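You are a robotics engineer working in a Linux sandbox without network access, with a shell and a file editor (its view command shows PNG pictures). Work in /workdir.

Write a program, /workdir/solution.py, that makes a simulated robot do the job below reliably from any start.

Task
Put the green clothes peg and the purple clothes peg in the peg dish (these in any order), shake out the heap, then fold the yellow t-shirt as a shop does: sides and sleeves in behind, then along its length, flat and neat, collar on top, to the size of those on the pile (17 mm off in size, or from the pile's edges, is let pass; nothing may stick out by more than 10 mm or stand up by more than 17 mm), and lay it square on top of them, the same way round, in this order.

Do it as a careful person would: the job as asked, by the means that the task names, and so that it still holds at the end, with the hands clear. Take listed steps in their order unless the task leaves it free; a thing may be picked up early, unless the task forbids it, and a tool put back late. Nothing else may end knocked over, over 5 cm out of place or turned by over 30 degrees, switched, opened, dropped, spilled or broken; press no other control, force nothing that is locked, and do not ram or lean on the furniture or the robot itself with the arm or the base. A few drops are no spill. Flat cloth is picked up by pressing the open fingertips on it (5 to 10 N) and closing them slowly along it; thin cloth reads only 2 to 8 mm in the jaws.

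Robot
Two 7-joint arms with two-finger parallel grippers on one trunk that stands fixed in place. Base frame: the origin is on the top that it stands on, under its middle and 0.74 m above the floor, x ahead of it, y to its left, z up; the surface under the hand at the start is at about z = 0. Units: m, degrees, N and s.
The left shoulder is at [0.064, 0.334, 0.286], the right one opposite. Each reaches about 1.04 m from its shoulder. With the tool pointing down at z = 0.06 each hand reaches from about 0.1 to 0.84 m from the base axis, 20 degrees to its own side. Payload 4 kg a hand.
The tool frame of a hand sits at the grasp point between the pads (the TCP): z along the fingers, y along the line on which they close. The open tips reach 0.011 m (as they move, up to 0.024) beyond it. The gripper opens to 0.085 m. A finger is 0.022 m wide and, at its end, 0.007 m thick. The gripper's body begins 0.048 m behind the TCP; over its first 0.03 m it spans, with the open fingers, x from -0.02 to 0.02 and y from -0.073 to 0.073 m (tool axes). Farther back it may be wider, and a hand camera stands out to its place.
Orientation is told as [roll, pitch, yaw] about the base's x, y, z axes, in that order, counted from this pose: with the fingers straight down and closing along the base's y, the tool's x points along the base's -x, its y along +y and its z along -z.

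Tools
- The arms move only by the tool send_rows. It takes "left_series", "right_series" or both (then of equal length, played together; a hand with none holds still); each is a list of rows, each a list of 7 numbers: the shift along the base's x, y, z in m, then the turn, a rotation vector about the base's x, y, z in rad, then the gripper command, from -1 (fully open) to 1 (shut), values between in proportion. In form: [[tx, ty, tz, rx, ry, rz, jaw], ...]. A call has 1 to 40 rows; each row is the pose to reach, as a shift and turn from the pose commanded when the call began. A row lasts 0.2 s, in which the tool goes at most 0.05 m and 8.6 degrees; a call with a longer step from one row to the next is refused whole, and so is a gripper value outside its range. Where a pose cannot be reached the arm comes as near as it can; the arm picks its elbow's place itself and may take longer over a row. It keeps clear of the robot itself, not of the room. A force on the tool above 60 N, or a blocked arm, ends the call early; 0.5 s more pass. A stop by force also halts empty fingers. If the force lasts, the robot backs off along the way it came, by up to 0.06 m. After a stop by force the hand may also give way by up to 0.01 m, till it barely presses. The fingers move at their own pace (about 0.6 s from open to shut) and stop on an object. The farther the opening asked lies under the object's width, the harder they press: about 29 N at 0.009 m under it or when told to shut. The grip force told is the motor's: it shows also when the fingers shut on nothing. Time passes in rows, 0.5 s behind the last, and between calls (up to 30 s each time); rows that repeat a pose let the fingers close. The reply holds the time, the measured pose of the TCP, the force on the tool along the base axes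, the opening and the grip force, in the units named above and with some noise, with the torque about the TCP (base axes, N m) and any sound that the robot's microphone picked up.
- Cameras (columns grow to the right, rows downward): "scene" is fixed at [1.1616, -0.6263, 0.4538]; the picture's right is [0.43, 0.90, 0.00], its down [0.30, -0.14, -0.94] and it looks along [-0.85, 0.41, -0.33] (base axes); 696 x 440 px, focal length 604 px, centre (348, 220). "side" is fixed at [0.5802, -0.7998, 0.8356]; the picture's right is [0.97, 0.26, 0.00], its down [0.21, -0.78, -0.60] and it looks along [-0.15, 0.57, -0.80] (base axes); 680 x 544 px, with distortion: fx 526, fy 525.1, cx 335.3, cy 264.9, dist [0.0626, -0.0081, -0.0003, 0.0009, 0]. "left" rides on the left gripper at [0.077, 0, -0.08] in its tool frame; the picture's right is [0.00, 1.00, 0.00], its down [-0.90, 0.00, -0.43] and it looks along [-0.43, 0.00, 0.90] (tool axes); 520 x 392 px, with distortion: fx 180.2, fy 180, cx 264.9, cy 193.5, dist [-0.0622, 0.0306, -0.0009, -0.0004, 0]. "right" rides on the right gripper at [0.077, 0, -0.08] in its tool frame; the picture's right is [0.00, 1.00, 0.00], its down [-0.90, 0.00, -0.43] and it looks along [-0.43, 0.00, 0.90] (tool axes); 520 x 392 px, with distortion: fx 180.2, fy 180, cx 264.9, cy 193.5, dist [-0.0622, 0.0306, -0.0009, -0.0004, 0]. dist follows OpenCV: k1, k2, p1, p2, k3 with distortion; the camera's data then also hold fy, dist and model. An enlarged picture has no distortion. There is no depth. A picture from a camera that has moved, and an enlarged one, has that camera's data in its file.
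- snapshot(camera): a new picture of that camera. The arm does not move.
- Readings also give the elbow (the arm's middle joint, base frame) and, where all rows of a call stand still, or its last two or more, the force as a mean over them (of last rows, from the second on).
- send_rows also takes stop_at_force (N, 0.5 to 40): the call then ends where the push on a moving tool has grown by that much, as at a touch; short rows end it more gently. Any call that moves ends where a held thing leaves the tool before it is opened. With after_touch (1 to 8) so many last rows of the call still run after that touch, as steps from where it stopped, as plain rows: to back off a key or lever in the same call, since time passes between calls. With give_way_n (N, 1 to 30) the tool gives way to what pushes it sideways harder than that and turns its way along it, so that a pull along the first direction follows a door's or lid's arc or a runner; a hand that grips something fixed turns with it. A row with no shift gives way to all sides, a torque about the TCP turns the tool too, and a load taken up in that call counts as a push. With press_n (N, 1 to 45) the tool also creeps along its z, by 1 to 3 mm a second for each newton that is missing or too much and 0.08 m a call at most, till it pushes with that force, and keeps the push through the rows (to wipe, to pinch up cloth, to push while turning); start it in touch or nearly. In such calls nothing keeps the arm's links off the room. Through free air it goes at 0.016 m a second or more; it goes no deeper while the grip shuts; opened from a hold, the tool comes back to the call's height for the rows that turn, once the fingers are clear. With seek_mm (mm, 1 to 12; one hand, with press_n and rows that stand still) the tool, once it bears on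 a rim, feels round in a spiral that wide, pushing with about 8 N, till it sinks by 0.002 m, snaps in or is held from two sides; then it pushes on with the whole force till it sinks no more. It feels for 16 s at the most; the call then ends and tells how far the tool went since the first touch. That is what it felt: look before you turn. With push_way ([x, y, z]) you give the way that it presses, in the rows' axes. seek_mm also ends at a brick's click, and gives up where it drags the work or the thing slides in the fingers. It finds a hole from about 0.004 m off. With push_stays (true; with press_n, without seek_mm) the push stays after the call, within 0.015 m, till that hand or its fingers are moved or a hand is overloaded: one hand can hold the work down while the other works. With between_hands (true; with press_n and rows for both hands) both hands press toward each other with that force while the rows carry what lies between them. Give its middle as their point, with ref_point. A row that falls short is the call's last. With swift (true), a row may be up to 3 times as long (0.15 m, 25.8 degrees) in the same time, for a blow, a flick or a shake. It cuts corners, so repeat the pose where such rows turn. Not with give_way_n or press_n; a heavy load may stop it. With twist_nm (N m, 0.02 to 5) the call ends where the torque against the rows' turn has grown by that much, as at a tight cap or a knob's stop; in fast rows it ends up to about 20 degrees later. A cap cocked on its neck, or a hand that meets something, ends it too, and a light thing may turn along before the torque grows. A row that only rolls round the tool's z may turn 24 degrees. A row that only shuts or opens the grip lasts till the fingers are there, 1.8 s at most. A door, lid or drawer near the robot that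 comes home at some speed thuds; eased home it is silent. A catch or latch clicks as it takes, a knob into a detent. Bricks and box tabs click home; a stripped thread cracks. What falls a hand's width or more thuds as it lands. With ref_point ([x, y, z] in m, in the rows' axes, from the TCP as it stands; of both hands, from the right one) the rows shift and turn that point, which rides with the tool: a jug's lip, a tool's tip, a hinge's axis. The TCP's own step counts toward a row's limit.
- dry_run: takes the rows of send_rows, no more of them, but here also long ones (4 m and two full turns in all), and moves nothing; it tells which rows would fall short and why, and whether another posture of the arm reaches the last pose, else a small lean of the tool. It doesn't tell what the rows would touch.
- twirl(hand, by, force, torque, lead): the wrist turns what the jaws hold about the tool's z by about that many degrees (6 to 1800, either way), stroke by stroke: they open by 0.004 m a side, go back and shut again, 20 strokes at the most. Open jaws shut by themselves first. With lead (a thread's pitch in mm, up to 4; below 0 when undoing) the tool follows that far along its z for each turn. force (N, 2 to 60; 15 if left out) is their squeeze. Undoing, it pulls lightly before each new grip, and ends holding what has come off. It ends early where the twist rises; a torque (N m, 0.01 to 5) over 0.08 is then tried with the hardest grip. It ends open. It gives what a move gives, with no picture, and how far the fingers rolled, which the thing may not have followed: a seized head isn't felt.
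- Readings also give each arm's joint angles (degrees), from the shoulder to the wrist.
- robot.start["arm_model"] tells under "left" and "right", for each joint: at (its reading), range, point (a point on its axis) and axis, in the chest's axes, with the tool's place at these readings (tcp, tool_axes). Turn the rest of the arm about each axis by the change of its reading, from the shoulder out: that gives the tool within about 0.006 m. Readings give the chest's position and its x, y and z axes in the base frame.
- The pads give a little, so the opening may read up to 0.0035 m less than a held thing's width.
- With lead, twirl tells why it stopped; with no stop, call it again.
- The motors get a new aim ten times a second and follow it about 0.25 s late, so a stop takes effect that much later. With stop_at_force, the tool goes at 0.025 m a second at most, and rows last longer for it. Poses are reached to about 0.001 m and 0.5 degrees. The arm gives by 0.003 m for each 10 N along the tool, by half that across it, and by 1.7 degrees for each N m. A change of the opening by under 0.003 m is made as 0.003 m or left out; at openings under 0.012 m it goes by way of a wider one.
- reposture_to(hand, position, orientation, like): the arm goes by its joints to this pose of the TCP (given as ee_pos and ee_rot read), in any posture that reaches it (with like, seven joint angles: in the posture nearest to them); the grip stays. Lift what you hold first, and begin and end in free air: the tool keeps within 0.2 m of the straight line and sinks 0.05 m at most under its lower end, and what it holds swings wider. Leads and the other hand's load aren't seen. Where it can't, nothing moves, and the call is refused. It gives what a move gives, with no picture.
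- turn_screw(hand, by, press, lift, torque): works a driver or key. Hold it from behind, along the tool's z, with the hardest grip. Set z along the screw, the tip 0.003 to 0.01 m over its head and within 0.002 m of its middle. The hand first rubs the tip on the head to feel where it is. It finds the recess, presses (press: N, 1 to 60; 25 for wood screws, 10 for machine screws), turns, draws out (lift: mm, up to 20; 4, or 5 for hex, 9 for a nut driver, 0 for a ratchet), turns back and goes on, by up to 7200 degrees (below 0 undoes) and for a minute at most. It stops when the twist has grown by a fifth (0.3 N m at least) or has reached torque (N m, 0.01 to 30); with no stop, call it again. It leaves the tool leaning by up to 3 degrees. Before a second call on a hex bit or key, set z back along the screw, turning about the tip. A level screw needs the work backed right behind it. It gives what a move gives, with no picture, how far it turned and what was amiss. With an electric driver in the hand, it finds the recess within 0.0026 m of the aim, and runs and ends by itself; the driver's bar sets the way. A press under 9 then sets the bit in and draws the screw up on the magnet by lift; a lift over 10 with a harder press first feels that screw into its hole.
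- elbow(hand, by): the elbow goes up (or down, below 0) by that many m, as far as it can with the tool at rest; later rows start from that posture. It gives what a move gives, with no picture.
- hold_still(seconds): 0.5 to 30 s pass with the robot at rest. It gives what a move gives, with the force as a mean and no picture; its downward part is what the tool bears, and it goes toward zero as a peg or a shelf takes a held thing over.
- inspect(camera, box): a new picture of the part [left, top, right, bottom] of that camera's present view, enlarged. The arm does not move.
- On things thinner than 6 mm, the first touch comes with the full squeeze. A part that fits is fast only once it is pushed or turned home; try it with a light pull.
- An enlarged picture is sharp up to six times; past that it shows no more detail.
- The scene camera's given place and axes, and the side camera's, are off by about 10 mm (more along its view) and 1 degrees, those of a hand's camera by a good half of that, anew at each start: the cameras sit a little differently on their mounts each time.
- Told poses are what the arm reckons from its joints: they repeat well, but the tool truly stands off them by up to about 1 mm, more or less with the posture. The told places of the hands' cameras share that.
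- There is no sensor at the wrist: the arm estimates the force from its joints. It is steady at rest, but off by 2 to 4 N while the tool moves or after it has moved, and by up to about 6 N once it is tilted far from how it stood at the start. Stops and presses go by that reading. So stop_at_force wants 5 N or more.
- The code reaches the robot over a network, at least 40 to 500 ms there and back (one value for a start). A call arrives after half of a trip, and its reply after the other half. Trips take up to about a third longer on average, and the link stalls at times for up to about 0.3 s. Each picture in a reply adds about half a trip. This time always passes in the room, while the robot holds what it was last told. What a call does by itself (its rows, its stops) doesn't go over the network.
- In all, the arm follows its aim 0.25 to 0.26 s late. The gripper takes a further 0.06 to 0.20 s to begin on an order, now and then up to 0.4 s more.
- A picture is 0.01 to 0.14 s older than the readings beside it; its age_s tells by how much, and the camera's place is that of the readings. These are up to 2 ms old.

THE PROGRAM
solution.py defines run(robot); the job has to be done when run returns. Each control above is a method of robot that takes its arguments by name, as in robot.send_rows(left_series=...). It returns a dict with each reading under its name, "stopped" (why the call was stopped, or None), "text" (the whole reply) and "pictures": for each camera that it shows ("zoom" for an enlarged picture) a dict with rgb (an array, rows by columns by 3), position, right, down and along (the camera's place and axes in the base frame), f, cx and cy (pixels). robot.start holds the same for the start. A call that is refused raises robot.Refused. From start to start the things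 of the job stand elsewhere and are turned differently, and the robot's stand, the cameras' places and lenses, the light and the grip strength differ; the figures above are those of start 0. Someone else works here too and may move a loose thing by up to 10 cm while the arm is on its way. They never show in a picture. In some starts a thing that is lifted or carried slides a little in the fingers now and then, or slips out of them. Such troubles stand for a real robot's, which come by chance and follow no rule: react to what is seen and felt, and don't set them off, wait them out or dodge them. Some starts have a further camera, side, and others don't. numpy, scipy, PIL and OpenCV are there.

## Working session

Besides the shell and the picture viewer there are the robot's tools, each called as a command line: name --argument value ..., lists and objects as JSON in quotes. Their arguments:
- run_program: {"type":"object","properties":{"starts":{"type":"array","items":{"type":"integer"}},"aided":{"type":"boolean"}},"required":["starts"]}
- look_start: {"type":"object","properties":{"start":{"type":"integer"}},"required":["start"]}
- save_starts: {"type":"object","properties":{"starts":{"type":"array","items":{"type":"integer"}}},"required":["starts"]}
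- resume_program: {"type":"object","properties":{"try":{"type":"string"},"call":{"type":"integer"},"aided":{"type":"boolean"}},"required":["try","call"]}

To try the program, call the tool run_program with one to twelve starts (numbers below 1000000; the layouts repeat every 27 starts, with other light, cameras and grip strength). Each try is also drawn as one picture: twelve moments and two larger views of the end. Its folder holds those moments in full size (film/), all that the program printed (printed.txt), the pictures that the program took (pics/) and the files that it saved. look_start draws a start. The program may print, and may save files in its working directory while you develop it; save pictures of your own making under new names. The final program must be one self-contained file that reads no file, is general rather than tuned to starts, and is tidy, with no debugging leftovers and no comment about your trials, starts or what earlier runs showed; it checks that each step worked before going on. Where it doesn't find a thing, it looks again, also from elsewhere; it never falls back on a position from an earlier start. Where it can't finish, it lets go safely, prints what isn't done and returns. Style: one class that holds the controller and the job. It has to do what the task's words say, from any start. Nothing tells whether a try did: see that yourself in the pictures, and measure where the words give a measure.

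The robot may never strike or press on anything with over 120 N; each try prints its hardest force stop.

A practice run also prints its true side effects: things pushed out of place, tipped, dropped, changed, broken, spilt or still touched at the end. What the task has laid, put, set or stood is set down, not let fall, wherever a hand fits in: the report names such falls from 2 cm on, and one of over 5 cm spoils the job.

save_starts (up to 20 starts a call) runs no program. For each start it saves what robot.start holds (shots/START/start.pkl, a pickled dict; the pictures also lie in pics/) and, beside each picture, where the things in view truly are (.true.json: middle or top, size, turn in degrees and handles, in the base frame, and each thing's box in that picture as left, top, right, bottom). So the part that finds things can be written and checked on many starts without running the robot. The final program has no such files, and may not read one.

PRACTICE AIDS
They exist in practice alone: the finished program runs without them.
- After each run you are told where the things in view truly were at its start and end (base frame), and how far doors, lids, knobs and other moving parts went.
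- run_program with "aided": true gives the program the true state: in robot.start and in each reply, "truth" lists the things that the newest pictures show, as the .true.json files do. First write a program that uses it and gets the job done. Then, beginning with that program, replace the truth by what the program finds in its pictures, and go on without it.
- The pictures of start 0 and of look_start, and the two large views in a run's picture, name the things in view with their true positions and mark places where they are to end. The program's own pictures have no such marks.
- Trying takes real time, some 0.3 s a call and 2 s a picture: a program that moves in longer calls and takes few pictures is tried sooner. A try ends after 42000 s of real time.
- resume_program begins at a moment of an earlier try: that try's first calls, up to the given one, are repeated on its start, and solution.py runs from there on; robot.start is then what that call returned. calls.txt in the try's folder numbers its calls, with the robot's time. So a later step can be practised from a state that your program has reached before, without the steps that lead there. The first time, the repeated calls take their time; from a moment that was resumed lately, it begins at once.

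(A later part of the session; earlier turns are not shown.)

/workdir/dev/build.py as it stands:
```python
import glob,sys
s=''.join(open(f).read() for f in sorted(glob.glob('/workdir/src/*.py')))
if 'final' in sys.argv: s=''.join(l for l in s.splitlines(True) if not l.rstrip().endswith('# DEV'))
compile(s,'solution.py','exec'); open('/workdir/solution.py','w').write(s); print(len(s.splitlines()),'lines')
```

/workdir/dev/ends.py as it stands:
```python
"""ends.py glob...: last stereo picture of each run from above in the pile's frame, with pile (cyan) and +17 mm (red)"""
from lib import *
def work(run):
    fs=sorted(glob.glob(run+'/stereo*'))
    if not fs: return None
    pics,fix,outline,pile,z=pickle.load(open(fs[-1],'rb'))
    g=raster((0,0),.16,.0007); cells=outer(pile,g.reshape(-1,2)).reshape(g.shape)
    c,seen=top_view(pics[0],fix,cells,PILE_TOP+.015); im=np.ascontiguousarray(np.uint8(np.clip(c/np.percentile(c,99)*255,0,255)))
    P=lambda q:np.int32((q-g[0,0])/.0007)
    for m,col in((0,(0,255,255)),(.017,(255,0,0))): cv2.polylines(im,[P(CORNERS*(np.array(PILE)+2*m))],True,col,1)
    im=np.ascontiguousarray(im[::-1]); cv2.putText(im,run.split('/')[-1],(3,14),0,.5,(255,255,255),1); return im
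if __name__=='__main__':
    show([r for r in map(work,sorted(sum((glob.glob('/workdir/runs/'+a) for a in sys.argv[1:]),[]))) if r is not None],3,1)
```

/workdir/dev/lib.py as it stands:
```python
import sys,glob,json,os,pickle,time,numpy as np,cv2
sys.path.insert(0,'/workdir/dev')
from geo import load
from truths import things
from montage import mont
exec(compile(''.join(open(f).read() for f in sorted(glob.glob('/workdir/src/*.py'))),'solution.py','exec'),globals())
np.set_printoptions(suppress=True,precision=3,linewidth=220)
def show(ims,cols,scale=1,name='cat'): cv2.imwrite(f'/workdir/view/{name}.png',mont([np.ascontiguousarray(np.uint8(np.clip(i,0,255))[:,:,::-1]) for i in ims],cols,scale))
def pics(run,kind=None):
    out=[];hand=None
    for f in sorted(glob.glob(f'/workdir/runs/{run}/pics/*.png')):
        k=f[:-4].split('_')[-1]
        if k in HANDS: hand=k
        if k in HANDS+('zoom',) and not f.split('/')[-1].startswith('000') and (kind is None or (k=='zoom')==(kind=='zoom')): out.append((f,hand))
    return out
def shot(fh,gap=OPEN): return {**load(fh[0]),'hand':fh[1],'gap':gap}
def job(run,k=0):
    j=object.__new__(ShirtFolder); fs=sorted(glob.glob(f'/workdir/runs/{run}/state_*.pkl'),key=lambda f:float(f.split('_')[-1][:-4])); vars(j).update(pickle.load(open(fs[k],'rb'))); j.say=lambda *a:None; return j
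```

```bash
cd /workdir/dev && python3 ends.py '024_*' ; for s in 172 72 61 58 36 101; do echo == $s; grep -E "placed|thick|shirt \[|restart|span" ../runs/024_start$s/log.txt | cut -c1-230; done
```

```text
== 172
[864s t=172.3] shirt [  0.4591   0.2417 317.9348] body [0.071  0.2674 0.2798] sleeves 0.27979173201535124 hem False up False [(2.9, 0.282, 0.23, 114, 97, 0.04), (3.09, 0.338, 0.248, 105, 97, 0.05)]
[1654s t=204.8] span 0.48
[2051s t=224.5] shirt [ 0.4441  0.0475 94.7888] body [0.0023 0.0048 0.0188] sleeves 0.037755325169335954 hem True up True [(0.52, 0.316, 0.309, 107, 97, 0.14), (2.0, 0.32, 0.289, 97, 94, 0.008)]
[2370s t=252.4] span 0.298
[2806s t=269.5] shirt [  0.5304   0.2357 211.2055] body [0.0014 0.0078 0.0103] sleeves 0.02170418472422053 hem True up False [(0.55, 0.308, 0.304, 110, 90, 0.165), (2.04, 0.324, 0.306, 103, 129, 0.026)]
[5183s t=461.8] placed [ 5 -5 -3  2] [-4.7  4.3] -0.5 [[-97, -98, -98, -99, -99, -98], [86, 88, 88, 89, 89, 90]]
[5195s t=467.0]    thickness 2 r [0.512, -0.065, 0.295, 7.953, 0.864, 186.201, 0.085] F[1.1, -1.0, 1.4] g0.0852 J[25, 25, -11, 75, 9, 73, -31]
[5202s t=468.2] thick 0.020999999999999998 0.029000000000000005 []
== 72
[908s t=189.1] shirt [  0.5898   0.3312 267.4981] body [0.1167 0.2625 0.2796] sleeves 0.2907936568678591 hem False up False [(2.74, 0.278, 0.229, 115, 101, 0.056), (2.85, 0.336, 0.247, 106, 101, 0.069)]
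[1723s t=227.9] span 0.48
[2204s t=251.7] shirt [ 0.4348  0.0416 96.6793] body [0.0023 0.0046 0.0231] sleeves 0.05214545449034901 hem True up True [(0.66, 0.312, 0.305, 111, 103, 0.079), (2.41, 0.306, 0.262, 103, 93, 0.008)]
[2692s t=284.3] span 0.298
[3072s t=302.6] shirt [  0.5407   0.2399 212.9121] body [0.0017 0.0091 0.017 ] sleeves 0.021434154262708227 hem True up False [(0.55, 0.312, 0.308, 110, 101, 0.068), (2.41, 0.312, 0.294, 111, 139, 0.004)]
[5598s t=484.3] placed [4 0 4 2] [-0.6  0.7] -1.1 [[-96, -97, -98, -98, -97, -99], [94, 94, 94, 96, 98, 98]]
[5616s t=492.6]    thickness 2 r [0.501, -0.076, 0.295, 7.964, 0.76, 185.45, 0.085] F[0.6, -1.0, -2.2] g0.0853 J[26, 23, -8, 78, 7, 71, -30]
[5625s t=494.0] thick 0.023 0.030999999999999993 []
== 61
[818s t=164.0] shirt [  0.2385   0.308  294.3171] body [0.0852 0.2709 0.2809] sleeves 0.280889136627177 hem False up False [(3.04, 0.332, 0.247, 103, 101, 0.039), (3.3, 0.276, 0.228, 117, 101, 0.03)]
[1592s t=193.0] span 0.48
[2000s t=210.7] shirt [  0.5271   0.2041 184.9535] body [0.0027 0.1152 0.125 ] sleeves 0.12499969291285912 hem True up True [(0.9, 0.302, 0.298, 115, 97, 0.079), (3.15, 0.292, 0.247, 97, 127, 0.011)]
[2261s t=240.8] span 0.29800000000000004
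[2649s t=257.3] shirt [ 0.0931  0.0625 29.1509] body [0.003  0.0062 0.0098] sleeves 0.010307009077737744 hem True up False [(1.08, 0.31, 0.304, 115, 116, 0.051), (2.05, 0.32, 0.305, 89, 126, 0.005)]
[5311s t=475.9] placed [ 5  0 -2  0] [-3.4 -0.5] 1.4 [[-89, -92, -93, -98, -99, -100], [86, 87, 89, 89, 92, 91]]
[5324s t=480.9]    thickness 2 r [0.355, -0.067, 0.295, 7.996, -0.255, 178.174, 0.085] F[1.3, 0.2, -0.4] g0.0853 J[30, 9, -18, 97, 10, 69, -54]
[5331s t=482.0] thick 0.020999999999999998 0.029000000000000005 []
== 58
[871s t=170.9] shirt [  0.3033   0.6477 160.9775] body [0.0337 0.0861 0.119 ] sleeves 0.22481612168376833 hem False up False [(3.3, 0.288, 0.237, 134, 109, 0.029), (3.36, 0.28, 0.231, 116, 101, 0.022)]
[1457s t=210.2] shirt [  0.2856   0.4281 156.8955] body [0.0287 0.1492 0.2694] sleeves 0.2773048313350401 hem False up False [(2.41, 0.296, 0.253, 103, 124, 0.042), (3.25, 0.33, 0.28, 116, 124, 0.013)]
[1939s t=246.8] span 0.48000000000000015
[2333s t=264.5] shirt [  0.4308   0.0417 169.0187] body [0.0027 0.1155 0.1249] sleeves 0.12488137324676821 hem True up True [(0.42, 0.314, 0.308, 109, 94, 0.137), (3.07, 0.344, 0.304, 94, 96, 0.003)]
[2759s t=290.6] span 0.2979999999999999
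[2964s t=305.3] shirt [  0.1774   0.2519 296.4955] body [0.0016 0.0094 0.0118] sleeves 0.018332470933231832 hem True up False [(0.93, 0.324, 0.315, 110, 102, 0.174), (2.03, 0.32, 0.306, 138, 102, 0.021)]
[5551s t=504.4] placed [ 0  5  3 -7] [ 1.5 -5. ] -2.0 [[-93, -92, -92, -92, -91, -90], [90, 93, 94, 94, 95, 97]]
[5565s t=509.7]    thickness 2 l [0.4, 0.371, 0.295, 5.019, 6.23, 231.146, 0.085] F[1.9, -1.1, -0.4] g0.0847 J[6, 1, 8, 105, 6, 67, -51]
[5572s t=510.9] thick 0.020999999999999998 0.026000000000000002 []
== 36
[830s t=162.9] shirt [  0.5214   0.4003 215.1298] body [0.055  0.2352 0.2575] sleeves 0.2901691585203806 hem False up False [(3.15, 0.278, 0.23, 115, 100, 0.033), (3.16, 0.334, 0.247, 105, 100, 0.039)]
[1608s t=193.9] span 0.48
[2009s t=213.8] shirt [ 0.4319  0.0666 95.0844] body [0.0021 0.0043 0.0245] sleeves 0.030304930408682648 hem True up True [(0.8, 0.304, 0.3, 106, 104, 0.125), (2.0, 0.316, 0.28, 104, 89, 0.009)]
[2351s t=242.9] span 0.298
[2775s t=258.3] shirt [  0.4964   0.2553 210.7908] body [0.0011 0.0066 0.0151] sleeves 0.026497004901614888 hem True up False [(0.85, 0.324, 0.317, 114, 96, 0.125), (1.93, 0.31, 0.289, 134, 95, 0.022)]
[5501s t=512.4] placed [ 3 -2 -4  5] [-5.  3.] 2.0 [[-92, -96, -97, -98, -98, -98], [88, 88, 87, 87, 87, 86]]
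[5515s t=517.6]    thickness 2 r [0.429, -0.047, 0.295, 7.981, -0.557, 176.008, 0.085] F[-1.7, 1.0, -0.7] g0.0851 J[33, 18, -10, 85, 9, 71, -49]
[5521s t=518.7] thick 0.022 0.031999999999999994 [[0.04, -0.02]]
[5606s t=533.6] placed [ 4 -1 -5  4] [-5.1  2.9] 1.7 [[-92, -97, -96, -98, -99, -98], [88, 88, 87, 87, 87, 87]]
[5618s t=538.0]    thickness 2 r [0.429, -0.047, 0.295, 7.981, -0.557, 176.008, 0.085] F[-2.2, -1.1, 1.9] g0.0851 J[34, 18, -8, 85, 9, 71, -49]
[5624s t=539.1] thick 0.022 0.029999999999999992 []
== 101
[829s t=156.2] shirt [  0.672   -0.2214 173.9766] body [0.1077 0.2351 0.2619] sleeves 0.28844756843504377 hem False up False [(2.91, 0.282, 0.231, 115, 100, 0.042), (3.04, 0.338, 0.249, 104, 100, 0.053)]
[1632s t=187.7] span 0.48000000000000004
[2013s t=206.3] shirt [ 0.3029 -0.2834 52.2763] body [0.0023 0.0053 0.0275] sleeves 0.033868900045755664 hem True up True [(0.6, 0.312, 0.304, 110, 99, 0.14), (2.36, 0.322, 0.279, 99, 99, 0.01)]
[2390s t=239.4] span 0.298
[2763s t=255.1] shirt [  0.4453  -0.2538 119.6577] body [0.0016 0.0048 0.0135] sleeves 0.01734487292528081 hem True up False [(0.5, 0.32, 0.316, 100, 97, 0.079), (2.93, 0.298, 0.264, 131, 100, 0.007)]
[5590s t=506.3] placed [ 8 14 -7 -7] [ -8.3 -11.2] 0.6 [[-95, -98, -101, -102, -102, -102], [81, 81, 78, 83, 86, 86]]
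[6013s t=545.9] placed [ 9 10 -1  0] [-6.1 -5.7] -2.0 [[-95, -99, -101, -103, -103, -100], [83, 84, 84, 88, 91, 92]]
[6023s t=550.5]    thickness 2 r [0.249, -0.435, 0.295, 7.085, -3.715, 152.331, 0.085] F[2.4, 0.3, 1.5] g0.0851 J[-17, -19, 7, 122, 3, 68, -3]
[6028s t=551.5] thick 0.019999999999999997 0.031999999999999994 [[0.04, -0.021]]
[6103s t=564.0] placed [ 9  9 -1  0] [-6.  -5.6] -2.0 [[-95, -98, -101, -103, -104, -100], [83, 84, 85, 88, 90, 92]]
[6112s t=568.4]    thickness 2 r [0.249, -0.435, 0.295, 7.085, -3.715, 152.331, 0.085] F[2.0, -1.2, 2.4] g0.0851 J[-25, -18, 2, 122, 1, 68, 0]
[6117s t=569.4] thick 0.019999999999999997 0.030999999999999993 []
```

View /workdir/view/cat.png

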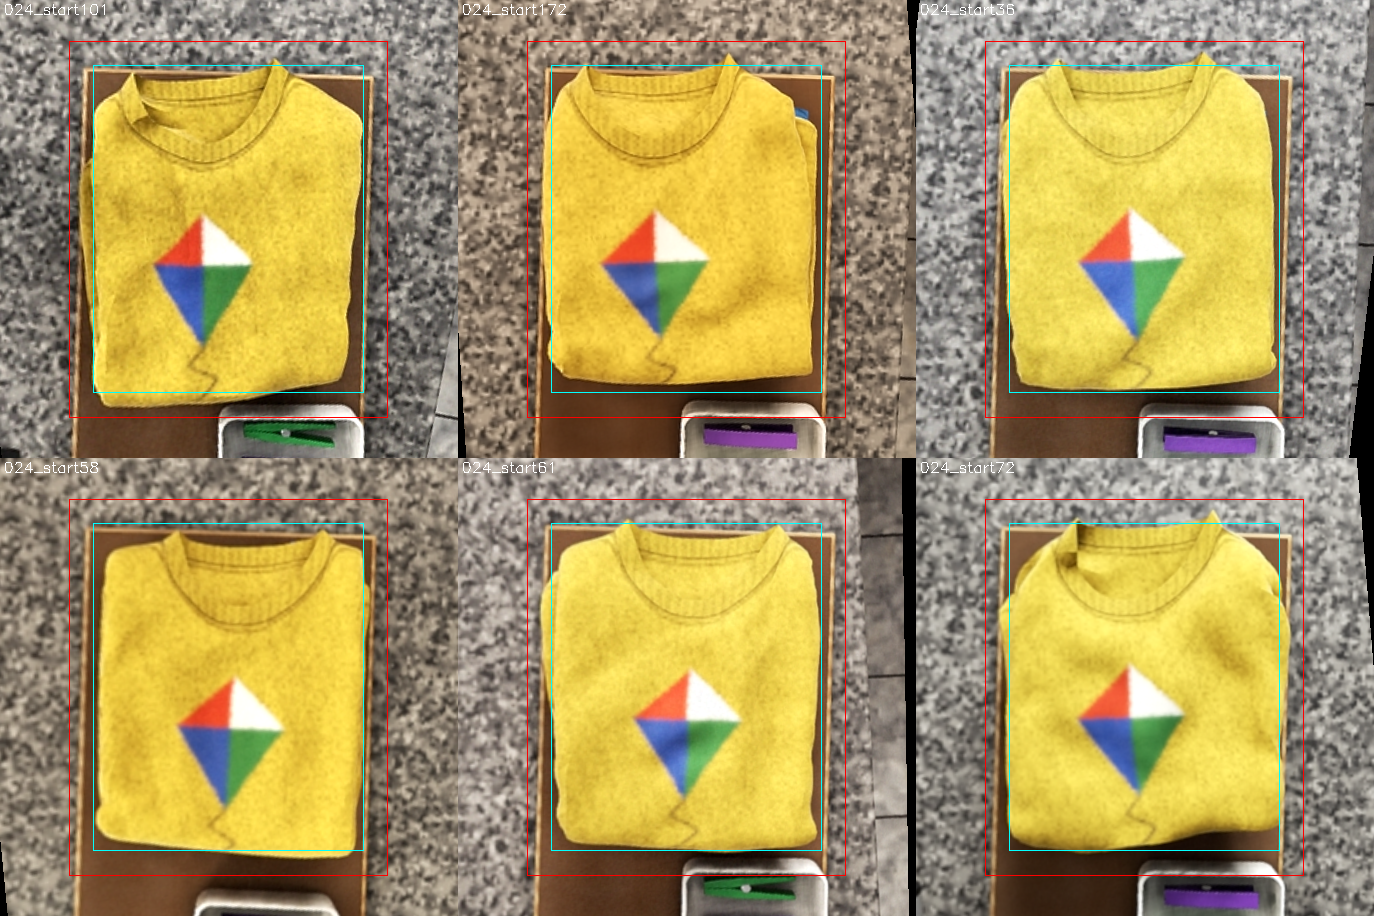

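```bash
cd /workdir && ls runs/024_start101 runs/024_start101/film | head -80
```

```text
runs/024_start101:
calls.txt
film
film.png
log.txt
pics
printed.txt
solution.py
state_156.pkl
state_206.pkl
state_255.pkl
state_283.pkl
state_329.pkl
state_356.pkl
state_388.pkl
state_444.pkl
state_506.pkl
state_546.pkl
state_564.pkl
state_58.pkl
stereo_0551.5.pkl
stereo_0569.4.pkl
v_0156.2_a.jpg
v_0156.2_scene.jpg
v_0156.2_side.jpg
v_0192.4_scene.jpg
v_0192.4_side.jpg
v_0206.3_a.jpg
v_0206.3_scene.jpg
v_0206.3_side.jpg
v_0240.2_scene.jpg
v_0240.2_side.jpg
v_0255.1_a.jpg
v_0255.1_scene.jpg
v_0255.1_side.jpg
v_0283.2_a.jpg
v_0283.2_scene.jpg
v_0283.2_side.jpg
v_0329.3_a.jpg
v_0329.3_scene.jpg
v_0329.3_side.jpg
v_0355.7_a.jpg
v_0355.7_scene.jpg
v_0355.7_side.jpg
v_0387.6_a.jpg
v_0387.6_scene.jpg
v_0387.6_side.jpg
v_0444.3_a.jpg
v_0444.3_scene.jpg
v_0444.3_side.jpg
v_0469.9_scene.jpg
v_0469.9_side.jpg
v_0506.3_a.jpg
v_0506.3_scene.jpg
v_0506.3_side.jpg
v_0545.9_a.jpg
v_0545.9_scene.jpg
v_0545.9_side.jpg
v_0564.0_a.jpg
v_0564.0_scene.jpg
v_0564.0_side.jpg

runs/024_start101/film:
00_0s.png
01_29s.png
02_48s.png
03_78s.png
04_98s.png
05_155s.png
06_188s.png
07_243s.png
08_313s.png
09_388s.png
10_477s.png
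11_573s.png
```

View /workdir/runs/024_start101/film.png

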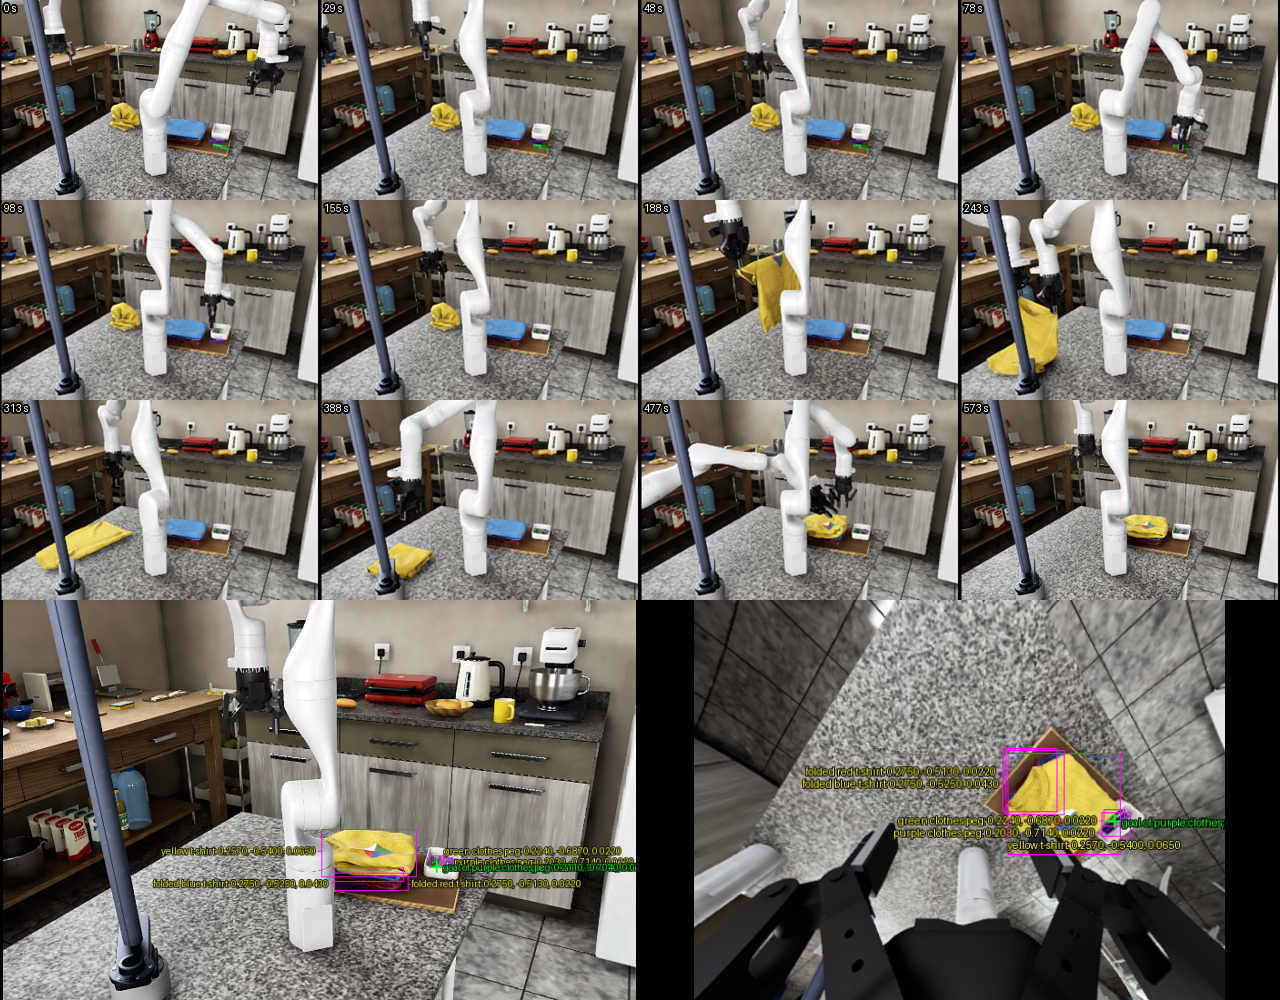

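```bash
cd /workdir && python3 - <<'E'
import glob, cv2, numpy as np
rows=[]
for s in (172,72,61,58,36,101):
    f=sorted(glob.glob(f'runs/024_start{s}/v_*_scene.jpg'))[-1]
    ims=[cv2.imread(f)]
    g=f.replace('scene','side')
    im=cv2.imread(g)
    ims.append(im if im is not None else np.zeros_like(ims[0]))
    ims=[cv2.resize(i,(450,int(450*i.shape[0]/i.shape[1]))) for i in ims]
    ims=[cv2.copyMakeBorder(i,0,max(0,360-i.shape[0]),0,0,0)[:360] for i in ims]
    col=np.vstack(ims); cv2.putText(col,str(s),(5,20),0,0.7,(255,255,255),2)
    rows.append(col)
cv2.imwrite('view/cat.png',np.vstack([np.hstack(rows[:3]),np.hstack(rows[3:])]))
E
```

```text
(no output)
```

View /workdir/view/cat.png

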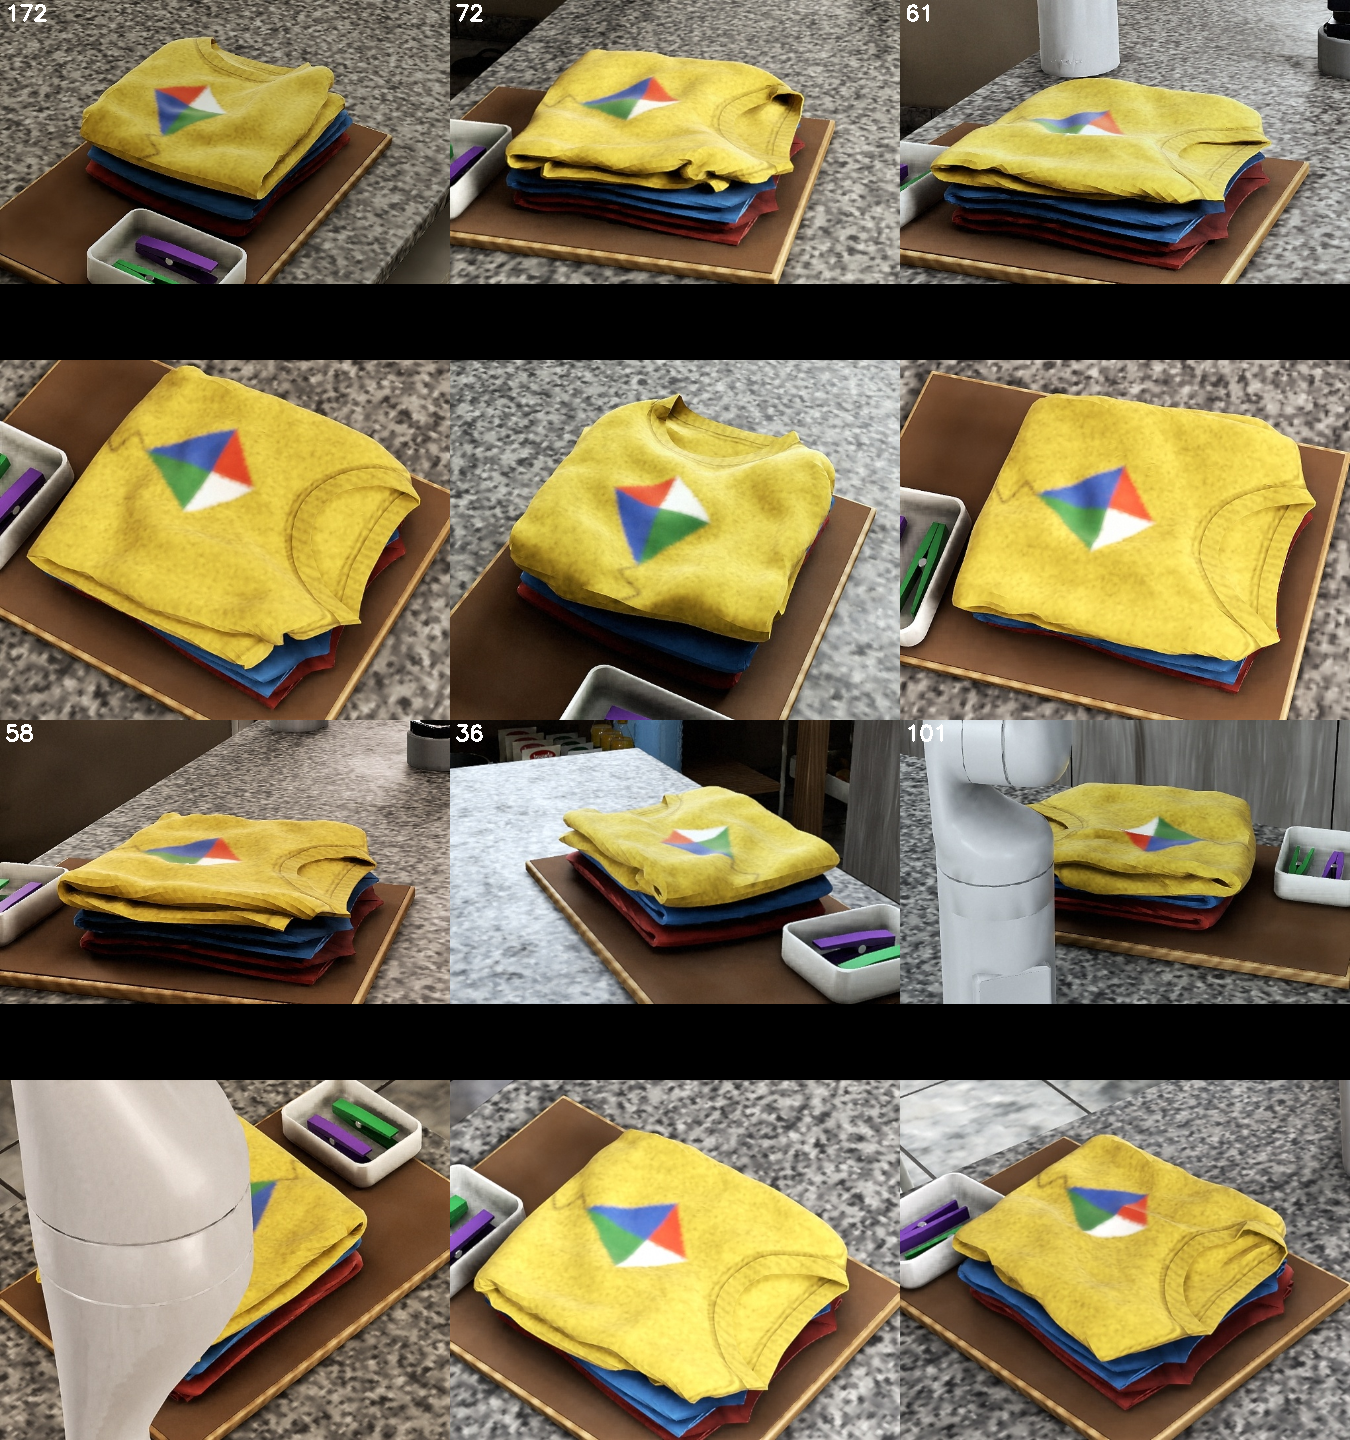

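```bash
cd /workdir && python3 dev/build.py final && sed -n 1,420p solution.py
```

```text
1557 lines
"""Puts two pegs in their dish, spreads a heaped t-shirt, folds it and lays it on the pile."""
import itertools
import re
from collections import namedtuple

import cv2
import numpy as np
from scipy import ndimage
from scipy.optimize import least_squares
from scipy.spatial.transform import Rotation


# ---------------------------------------------------------------- plane geometry

CORNERS = np.array([[-1, -1], [1, -1], [1, 1], [-1, 1]]) / 2


def unit(v):
    return np.asarray(v, float) / max(np.linalg.norm(v), 1e-9)


def heading(v):
    return np.degrees(np.arctan2(v[1], v[0]))


def toward(angle):
    return np.array([np.cos(np.radians(angle)), np.sin(np.radians(angle))])


def wrap(angle):
    return (angle + 180) % 360 - 180


def outer(frame, points):
    """From a frame (x, y, heading of its y axis) to the base."""
    return frame[:2] + np.asarray(points, float) @ [toward(frame[2] - 90), toward(frame[2])]


def inner(frame, points):
    """From the base to a frame."""
    return (np.asarray(points, float) - frame[:2]) @ np.transpose([toward(frame[2] - 90), toward(frame[2])])


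def moved(frame, x=0.0, y=0.0, turn=0.0):
    return np.array([*outer(frame, (x, y)), frame[2] + turn])


def box_distance(frame, size, points):
    """How far points lie outside a rectangle round the frame's origin; below 0 inside."""
    over = np.abs(inner(frame, points)) - np.asarray(size) / 2
    return np.linalg.norm(np.maximum(over, 0), axis=-1) + np.minimum(over.max(-1), 0)


def tight_box(points):
    """Frame and size of the least rectangle round points, its y axis along the longer side."""
    centre, size, turn = cv2.minAreaRect(np.float32(points * 1000))
    return np.array([*np.divide(centre, 1000), turn + 90 * (size[0] < size[1])]), np.sort(size) / 1000


# ---------------------------------------------------------------- the arms
# A pose is [fingertip x, y, z, lean toward x, lean toward y, yaw, opening], in m and degrees.

HANDS = ('left', 'right')
SHOULDER = {'left': np.array([0.06, 0.33, 0.286]), 'right': np.array([0.06, -0.33, 0.286])}
UPPER_ARM, FOREARM, HAND = 0.421, 0.314, 0.333
OPEN = 0.085
LENS = np.array([0.077, 0, -0.091])     # a hand's camera, in tool axes from the open fingertips
# Balls (x, y, z, radius) that enclose a hand, in tool axes from the fingertips, and the trunk.
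HAND_BALLS = np.array([[0, 0, -0.035, 0.022], [0, 0.032, -0.08, 0.026], [0, -0.032, -0.08, 0.026],
                       [0, 0, -0.125, 0.042], [0, 0, -0.18, 0.045], [0, 0, -0.25, 0.047], [0, 0, -0.325, 0.058],
                       [0.08, 0, -0.108, 0.028], [-0.055, 0.025, -0.175, 0.024], [-0.055, -0.025, -0.175, 0.024]])
TRUNK_BALLS = np.array([[-0.1 * z, 0, z, 0.058 if z < 0.1 else 0.038] for z in np.arange(0.03, 0.9, 0.06)]
                       + [[0.06, y, z, 0.05 if z < 0.2 else 0.062]
                          for y in (-0.33, 0.33) for z in (0.04, 0.12, 0.2, 0.286)])
ELBOW = len(HAND_BALLS) + 3     # the elbow's place among the balls of an arm
LEANS = np.array([(x, y) for x in range(-48, 49, 6) for y in range(-48, 49, 6) if np.hypot(x, y) < 50]
                 + [toward(angle) * lean for angle in range(0, 360, 15) for lean in (56, 64)])


def pose(xy, z, closing, gap=0.0, lean=(0, 0)):
    """A pose whose fingers close along the heading `closing`."""
    return np.array([xy[0], xy[1], z, lean[0], lean[1], closing - 90, gap], float)


def changed(p, shift=(0, 0, 0), **new):
    p = p.copy()
    p[:3] += shift
    for name, value in new.items():
        p[dict(xy=slice(0, 2), z=2, lean=slice(3, 5), yaw=5, gap=6)[name]] = value
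    return p


REST = {'left': pose((0.40, 0.30), 0.34, 270, OPEN), 'right': pose((0.40, -0.30), 0.34, 270, OPEN)}
ASIDE = {'left': changed(REST['left'], xy=(0.30, 0.42)), 'right': changed(REST['right'], xy=(0.30, -0.42))}


def turn_of(p):
    zero = np.zeros(p.shape[:-1])
    return (Rotation.from_rotvec(np.stack([p[..., 4], -p[..., 3], zero], -1), degrees=True)
            * Rotation.from_rotvec(np.stack([zero, zero, p[..., 5]], -1), degrees=True))


def tool_axes(p):
    return turn_of(p).as_matrix() * [-1, 1, -1]


def tip_reach(gap):
    """How far the fingertips stand beyond the TCP at this opening."""
    return np.interp(gap, [0, 0.02, 0.04, 0.06, OPEN], [0.0243, 0.0236, 0.0215, 0.0179, 0.011])


def tcp_of(p):
    return p[:3] - tool_axes(p)[:, 2] * tip_reach(p[6])


def resting(p, z):
    """The pose raised or lowered till the lowest corner of its fingertips is at height z."""
    return changed(p, z=z + np.abs(tool_axes(p)[2, :2]) @ [0.011, p[6] / 2 + 0.004])


def roll_of(hand, p):
    """The wrist's roll from the middle of its range."""
    return p[..., 5] - 180 - heading((p[..., :2] - SHOULDER[hand][:2]).T)


def shortfall(lack):
    """What is lacking, and a little for coming close to lacking something."""
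    return np.maximum(lack, 0) + 0.06 * np.clip(lack + 0.02, 0, 0.02)


def overlap(a, b):
    """By how much two sets of balls lack their clearance."""
    apart = np.linalg.norm(a[..., :, None, :3] - b[..., None, :, :3], axis=-1) - a[..., :, None, 3] - b[..., None, :, 3]
    return shortfall(0.02 - apart.min((-1, -2)))


def arm_model(hand, poses):
    """How far each pose is from what the arm can do (m), and the balls that enclose the arm there."""
    axes, shoulder = tool_axes(poses), SHOULDER[hand]
    wrist = poses[:, :3] - HAND * axes[:, :, 2]
    out = wrist - shoulder
    far, level = np.linalg.norm(out, axis=1), np.hypot(out[:, 0], out[:, 1]) + 1e-9
    pitch = np.arctan2(out[:, 2], level) + np.arccos(
        np.clip((far ** 2 + UPPER_ARM ** 2 - FOREARM ** 2) / (2 * far * UPPER_ARM), -1, 1))
    elbow = shoulder + UPPER_ARM * np.c_[out[:, :2] * (np.cos(pitch) / level)[:, None], np.sin(pitch)]
    forearm = (wrist - elbow) / np.linalg.norm(wrist - elbow, axis=1)[:, None]
    bend = np.degrees(np.arccos(np.clip((forearm * axes[:, :, 2]).sum(1), -1, 1)))
    hinge = np.cross(forearm, axes[:, :, 2])
    hinge *= (np.sign(hinge[:, 1] * out[:, 0] - hinge[:, 0] * out[:, 1]) / (np.linalg.norm(hinge, axis=1) + 1e-9))[:, None]
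    roll = np.degrees(np.arccos(np.clip(-(hinge * axes[:, :, 1]).sum(1), -1, 1)))
    links = [wrist + (elbow - wrist) * k for k in (0.25, 0.5, 0.75, 1)] + [elbow + (shoulder - elbow) * k for k in (0.2, 0.4, 0.6)]
    centres = np.concatenate([poses[:, None, :3] + HAND_BALLS[:, :3] @ axes.transpose(0, 2, 1), np.stack(links, 1)], 1)
    radii = np.r_[HAND_BALLS[:, 3], 0.045, 0.045, 0.048, 0.06, 0.048, 0.048, 0.048]
    balls = np.concatenate([centres, np.broadcast_to(radii[:, None], centres.shape[:2] + (1,))], 2)
    lack = np.array([far - 0.714, 0.26 - far, 0.138 - level, 0.002 * (bend - 108), 0.002 * (12 - bend),
                     0.002 * (roll - 160), 0.002 * (np.hypot(*poses[:, 3:5].T) - 54), 0.012 - (centres[:, 1:, 2] - radii[1:]).min(1)])
    return shortfall(lack).sum(0) + 2.5 * overlap(balls, TRUNK_BALLS), balls


def ease(poses, firm=False):
    """Cost and poses with the least leans that let the hands be there together. Firm: keep both fingertips level."""
    best = {}
    for hand, p in poses.items():
        tries = np.tile(p, (len(LEANS), 1))
        tries[:, 3:5] += LEANS @ [toward(p[5] + 90), toward(p[5])]
        lack, balls = arm_model(hand, tries)
        cost = 40 * lack + (1 + firm) * (np.hypot(*LEANS.T) / 400 + (LEANS ** 2).sum(1) / 20000) + firm * np.abs(LEANS[:, 0]) / 15
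        keep = np.argsort(cost)[:40]
        best[hand] = tries[keep], cost[keep], balls[keep]
    if len(best) == 1:
        return best[hand][1][0], {hand: best[hand][0][0]}
    (left, left_cost, left_balls), (right, right_cost, right_balls) = best['left'], best['right']
    cost = left_cost[:, None] + right_cost
    if overlap(left_balls[0], right_balls[0]):
        cost += 40 * overlap(left_balls[:, None], right_balls[None])
    i, j = np.unravel_index(cost.argmin(), cost.shape)
    return cost[i, j], {'left': left[i], 'right': right[j]}


def between(path, step=0.04, turn=10):
    """A path (a list of poses by hand) cut into steps."""
    dense = [path[0]]
    for a, b in zip(path, path[1:]):
        count = 1 + int(max(max(np.linalg.norm(b[h][:3] - a[h][:3]) / step,
                                np.linalg.norm(b[h][3:6] - a[h][3:6]) / turn) for h in a))
        dense += [{h: a[h] + (b[h] - a[h]) * k / count for h in a} for k in range(1, count + 1)]
    return dense


def strain(path):
    """By how much the arms fall short or come too near each other at each step along a path."""
    dense = between(path)
    arms = [arm_model(hand, np.array([step[hand] for step in dense])) for hand in dense[0]]
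    return sum(arm[0] for arm in arms) + (overlap(arms[0][1], arms[1][1]) if len(arms) > 1 else 0)


def share(tracks, hands=HANDS, firm=(0,), flips=(0, 180)):
    """Cost and path of the easiest way to give each track (a list of poses) to a hand."""
    best = np.inf, None
    for names in itertools.permutations(hands, len(tracks)):
        for turns in itertools.product(flips, repeat=len(tracks)):
            given = {hand: np.array(track) for hand, track in zip(names, tracks)}
            for (hand, track), turn in zip(given.items(), turns):
                roll = roll_of(hand, track[0])
                track[:, 5] += wrap(roll + turn) - roll
            roll = [np.abs(roll_of(hand, track)).max() for hand, track in given.items()]
            far = sum(np.linalg.norm(track[0, :3] - SHOULDER[hand]) for hand, track in given.items())
            cost, path = sum(roll) / 5000 + (max(roll) > 175) * 100 + far / 5 * (len(tracks) == 1), []
            for k in range(len(tracks[0])):
                if cost >= best[0]:
                    break
                more, poses = ease({hand: track[k] for hand, track in given.items()}, k in firm)
                cost, path = cost + more, path + [poses]
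            else:
                best = min(best, (cost + 40 * strain(path).max(), path), key=lambda found: found[0])
    return best


def handiness(pairs):
    """Roughly how far the two arms are from being at each of many pairs of poses, the better way round (m)."""
    arms = {(hand, k, turn): arm_model(hand, pairs[:, k] + [0, 0, 0, 0, 0, turn, 0])
            for hand, k, turn in itertools.product(HANDS, (0, 1), (0, 180))}
    ways = [(arms['left', k, a], arms['right', 1 - k, b]) for k, a, b in itertools.product((0, 1), (0, 180), (0, 180))]
    return np.min([left[0] + right[0] + overlap(left[1], right[1]) for left, right in ways], 0)


def carry(track):
    """Cost and path of the easiest way for one hand to follow a track while what it holds stays level."""
    best = np.inf, None
    for hand, turn in itertools.product(HANDS, (0, 180)):
        poses = np.array(track)
        poses[:, 5] += wrap(roll_of(hand, poses[0]) + turn) - roll_of(hand, poses[0])
        tries = np.repeat(poses[:, None], len(LEANS), 1)
        for p in tries:
            p[:, 3:5] = LEANS @ [toward(p[0, 5] + 90), toward(p[0, 5])] / 2
        roll = np.abs(roll_of(hand, poses)).max()
        cost = (sum(40 * arm_model(hand, p)[0] for p in tries) + np.hypot(*LEANS.T) / 400 + np.abs(LEANS[:, 0]) / 200
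                + roll / 5000 + (roll > 165) * 100)
        best = min(best, (cost.min(), [{hand: p} for p in tries[:, cost.argmin()]]), key=lambda found: found[0])
    return best


def viewpoints(hand, point, distance):
    """Poses from which the clear part of the hand's picture is centred on a point, and how awkward each is."""
    out = heading(point[:2] - SHOULDER[hand][:2])
    poses = np.array([pose((0, 0), 0, out + yaw + 90, OPEN, toward(out) * tilt + toward(out + yaw + 180) * 8)
                      for yaw in range(30, 331, 15) for tilt in range(-24, 50, 4)])
    axes = tool_axes(poses)
    sight = axes @ unit([-0.14, 0, 1])
    poses[:, :3] = point - distance * sight - axes @ LENS
    lack, balls = arm_model(hand, poses)
    return poses, 40 * lack + np.degrees(np.arccos(np.clip(-sight[:, 2], -1, 1))) / 100, balls


# ---------------------------------------------------------------- pictures


def camera_of(picture, fix):
    """Place and axes of a camera, put right by a shift and a turn in its own axes."""
    axes = np.array([picture['right'], picture['down'], picture['along']], float)
    return picture['position'] + fix[:3] @ axes, Rotation.from_rotvec(fix[3:]).as_matrix() @ axes


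def raster(centre, half, cell):
    """The base's x and y at each cell of a square map."""
    steps = np.arange(-half, half, cell)
    return np.stack(np.meshgrid(centre[0] + steps, centre[1] + steps), -1)


def top_view(picture, fix, cells, z):
    """What a picture shows at the cells of a map at height z, and where it shows anything."""
    place, axes = camera_of(picture, fix)
    rays = (np.dstack([cells, np.full(cells.shape[:2], z)]) - place) @ axes.T
    x, y = (rays[..., k] / np.maximum(rays[..., 2], 1e-3) for k in (0, 1))
    fingers = (y > 0.11 + 0.8 * picture['gap']) & (np.abs(x) < 0.28 + 7 * picture['gap'])
    seen = (np.abs(x) < 1.5) & (y > -1.2) & (y < 0.33) & ~fingers
    x, y = x * seen, y * seen
    if picture.get('dist') is not None:
        k1, k2, p1, p2, k3 = picture['dist']
        r = x * x + y * y
        x, y = x * k + 2 * p1 * x * y + p2 * (r + 2 * x * x), y * k + p1 * (r + 2 * y * y) + 2 * p2 * x * y
    u, v = picture['cx'] - 0.5 + picture['f'] * x, picture['cy'] - 0.5 + picture.get('fy', picture['f']) * y
    rows, columns = picture['rgb'].shape[:2]
    seen &= (u > 1) & (v > 1) & (u < columns - 2) & (v < rows - 2)
    colour = cv2.remap(np.float32(picture['rgb']), np.float32(u), np.float32(v), cv2.INTER_LINEAR)
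    return colour * seen[..., None], seen


def blur(image, sigma):
    return cv2.GaussianBlur(np.float32(image), (0, 0), sigma)


def disc(radius):
    return cv2.getStructuringElement(cv2.MORPH_ELLIPSE, (2 * radius + 1,) * 2)


def opened(mask, radius):
    return cv2.morphologyEx(np.uint8(mask), cv2.MORPH_OPEN, disc(radius)) > 0


def closed(mask, radius):
    return cv2.morphologyEx(np.uint8(mask), cv2.MORPH_CLOSE, disc(radius)) > 0


def largest(mask):
    labels, count = ndimage.label(mask)
    return labels == 1 + np.bincount(labels.ravel())[1:].argmax() if count else mask


def grain(colour, seen):
    """The fine texture of a top view, of equal contrast everywhere."""
    grey = np.log(colour.mean(2) + 8)
    fine = blur(grey, 0.8) - blur(grey, 3)
    return np.float32(fine / np.sqrt(blur(fine ** 2, 8) + 1e-4) * (cv2.erode(np.uint8(seen), disc(5)) > 0))


def grain_matches(a, b, half=12, reach=14):
    """Cells (column, row) of two grain maps that show the same spot."""
    found, edge = [], half + reach
    for row, column in itertools.product(range(edge, len(a) - edge, 2 * half), repeat=2):
        patch = a[row - half:row + half, column - half:column + half]
        if not patch.all() or not b[row, column]:
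            continue
        score = cv2.matchTemplate(b[row - edge:row + edge, column - edge:column + edge], patch, cv2.TM_CCORR_NORMED)
        j, i = np.unravel_index(score.argmax(), score.shape)
        if score[j, i] > 0.55 and min(i, j) > 0 and max(i, j) < 2 * reach and np.sort(score, None)[-25] < 0.5 * score[j, i]:
            peak = [(v[0] - v[2]) / (2 * (v[0] - 2 * v[1] + v[2])) for v in (score[j, i - 1:i + 2], score[j - 1:j + 2, i])]
            found.append([column, row, column + i - reach + peak[0], row + j - reach + peak[1]])
    return np.reshape(found, (-1, 2, 2))


def calibrate(shots, cell=0.002):
    """The fixes of the hands' cameras under which all their pictures of the counter agree."""
    cells, fixes = raster((0.35, 0), 0.6, cell), np.zeros((2, 6))
    for _ in range(2):
        grains = [grain(*top_view(picture, fixes[HANDS.index(hand)], cells, 0)) for hand, picture in shots]
        sights = []
        for pair in itertools.combinations(range(len(shots)), 2):
            spots = cells[0, 0] + (grain_matches(grains[pair[0]], grains[pair[1]]) - 0.5) * cell
            for side, (hand, picture) in enumerate(shots[k] for k in pair):
                place, axes = camera_of(picture, fixes[HANDS.index(hand)])
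                sights.append((HANDS.index(hand), picture, (np.c_[spots[:, side], np.zeros(len(spots))] - place) @ axes.T))

        def misfit(values):
            hits = []
            for k, picture, rays in sights:
                place, axes = camera_of(picture, values.reshape(2, 6)[k])
                rays = rays @ axes
                hits.append(place[:2] - rays[:, :2] * place[2] / rays[:, 2:])
            return np.r_[(np.vstack(hits[::2]) - np.vstack(hits[1::2])).ravel(), values * 0.05]

        fit = least_squares(misfit, fixes.ravel(), loss='cauchy', f_scale=0.001)
        fixes = fit.x.reshape(2, 6)
    errors = np.abs(fit.fun[:-12])
    return dict(zip(HANDS, fixes)), int((errors < 0.002).sum() // 2), np.median(errors) if len(errors) else 1.0


def find_counter(views, cells):
    """Frame and size of the rectangle in which the grain of the top views agrees, and the cells where it is bare."""
    grains, frame = [grain(colour, seen) for colour, seen in views], np.zeros(3)
    for _ in range(2):
        even, odd = toward(2 * frame[2])        # this derivative leaves out lines that run with the counter's edges
        specks = np.float32([even * cv2.Sobel(g, -1, 1, 1) + odd * (cv2.Sobel(g, -1, 0, 2) - cv2.Sobel(g, -1, 2, 0)) / 2 for g in grains])
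        power, others = (specks ** 2).sum(0), (specks != 0).sum(0) - 1
        agree = blur(specks.sum(0) ** 2 - power, 3) / (blur(others * power, 3) + 1)
        bare = opened(agree > 0.25, 4)
        bare &= largest(cv2.dilate(np.uint8(bare), disc(10)) > 0)
        frame, size = tight_box(cells[bare])
    return frame, size - 0.012, bare


def relief(pictures, fix, cells, levels):
    """At each cell of a map, the level at which the grain of two pictures from one camera agrees best."""
    agree = [blur(np.multiply(*(grain(*top_view(picture, fix, cells, z)) for picture in pictures)), 6) for z in levels]
    return ndimage.median_filter(levels[ndimage.gaussian_filter1d(agree, 1, axis=0).argmax(0)], 19)


def humps(points, height, level):
    """The five highest points that stand above a level and lie a finger's width apart."""
    found, height = [], height.copy()
    while height.max() > level and len(found) < 5:
        top = points[height == height.max()]
        found.append(top[len(top) // 2])
        height[np.linalg.norm(points - found[-1], axis=1) < 0.025] = 0
    return found


def tinted(colour, name):
    """Where a top view, balanced so that the counter is grey, has this colour."""
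    r, g, b = np.moveaxis(blur(colour, 0.7) + 0.02, 2, 0)
    return {'yellow': (b < g * np.clip(0.22 + 0.37 * g, 0.55, 0.8)) & (g > r * (0.45 + 0.5 * b / g)) & (g < 1.12 * r) & (g > 0.22),
            'blue': (r < 0.62 * b) & (g > 1.25 * r) & (b > 1.1 * g) & (b > 0.2),
            'green': (r < 0.7 * g) & (b < 0.8 * g) & (g > 0.25),
            'purple': (g < 0.68 * b) & (r > 1.2 * g) & (r < 0.95 * b) & (b > 0.25),
            'red': (g < 0.5 * r) & (b < 0.55 * r) & (r > 0.3)}[name]


def straighten(frame, points, band):
    """Frame and size of a four-sided patch: its y axis midway between the long sides, its origin in the middle."""
    for _ in range(3):
        x, y = inner(frame, points).T
        levels = np.linspace(*(y.min() + np.ptp(y) * np.array(band)), 12)
        sides = np.array([np.percentile(x[np.abs(y - level) < 0.005], (0.5, 99.5)) for level in levels])
        slope, middle = np.polyfit(levels, sides.mean(1), 1)
        frame = moved(frame, middle, (y.min() + y.max()) / 2, -np.degrees(np.arctan(slope)))
    return frame, np.array([np.median(np.diff(sides)), np.ptp(y)])


def find_pile(points):
    """Frame of the pile's top, its y axis toward the collar, whose tips stand out from that end."""
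    frame, size = straighten(tight_box(points)[0], points, (0.15, 0.8))
    y = inner(frame, points)[:, 1]
    if (y > size[1] / 2 - 0.012).sum() > (y < 0.012 - size[1] / 2).sum():
        frame = moved(frame, turn=180)
    return straighten(frame, points, (0.12, 0.82))[0]


def find_dish(colour, seen, cells, guess=None):
    """Frame of the rim that is whiter than its surroundings, and how clearly: about a quarter for each side."""
```

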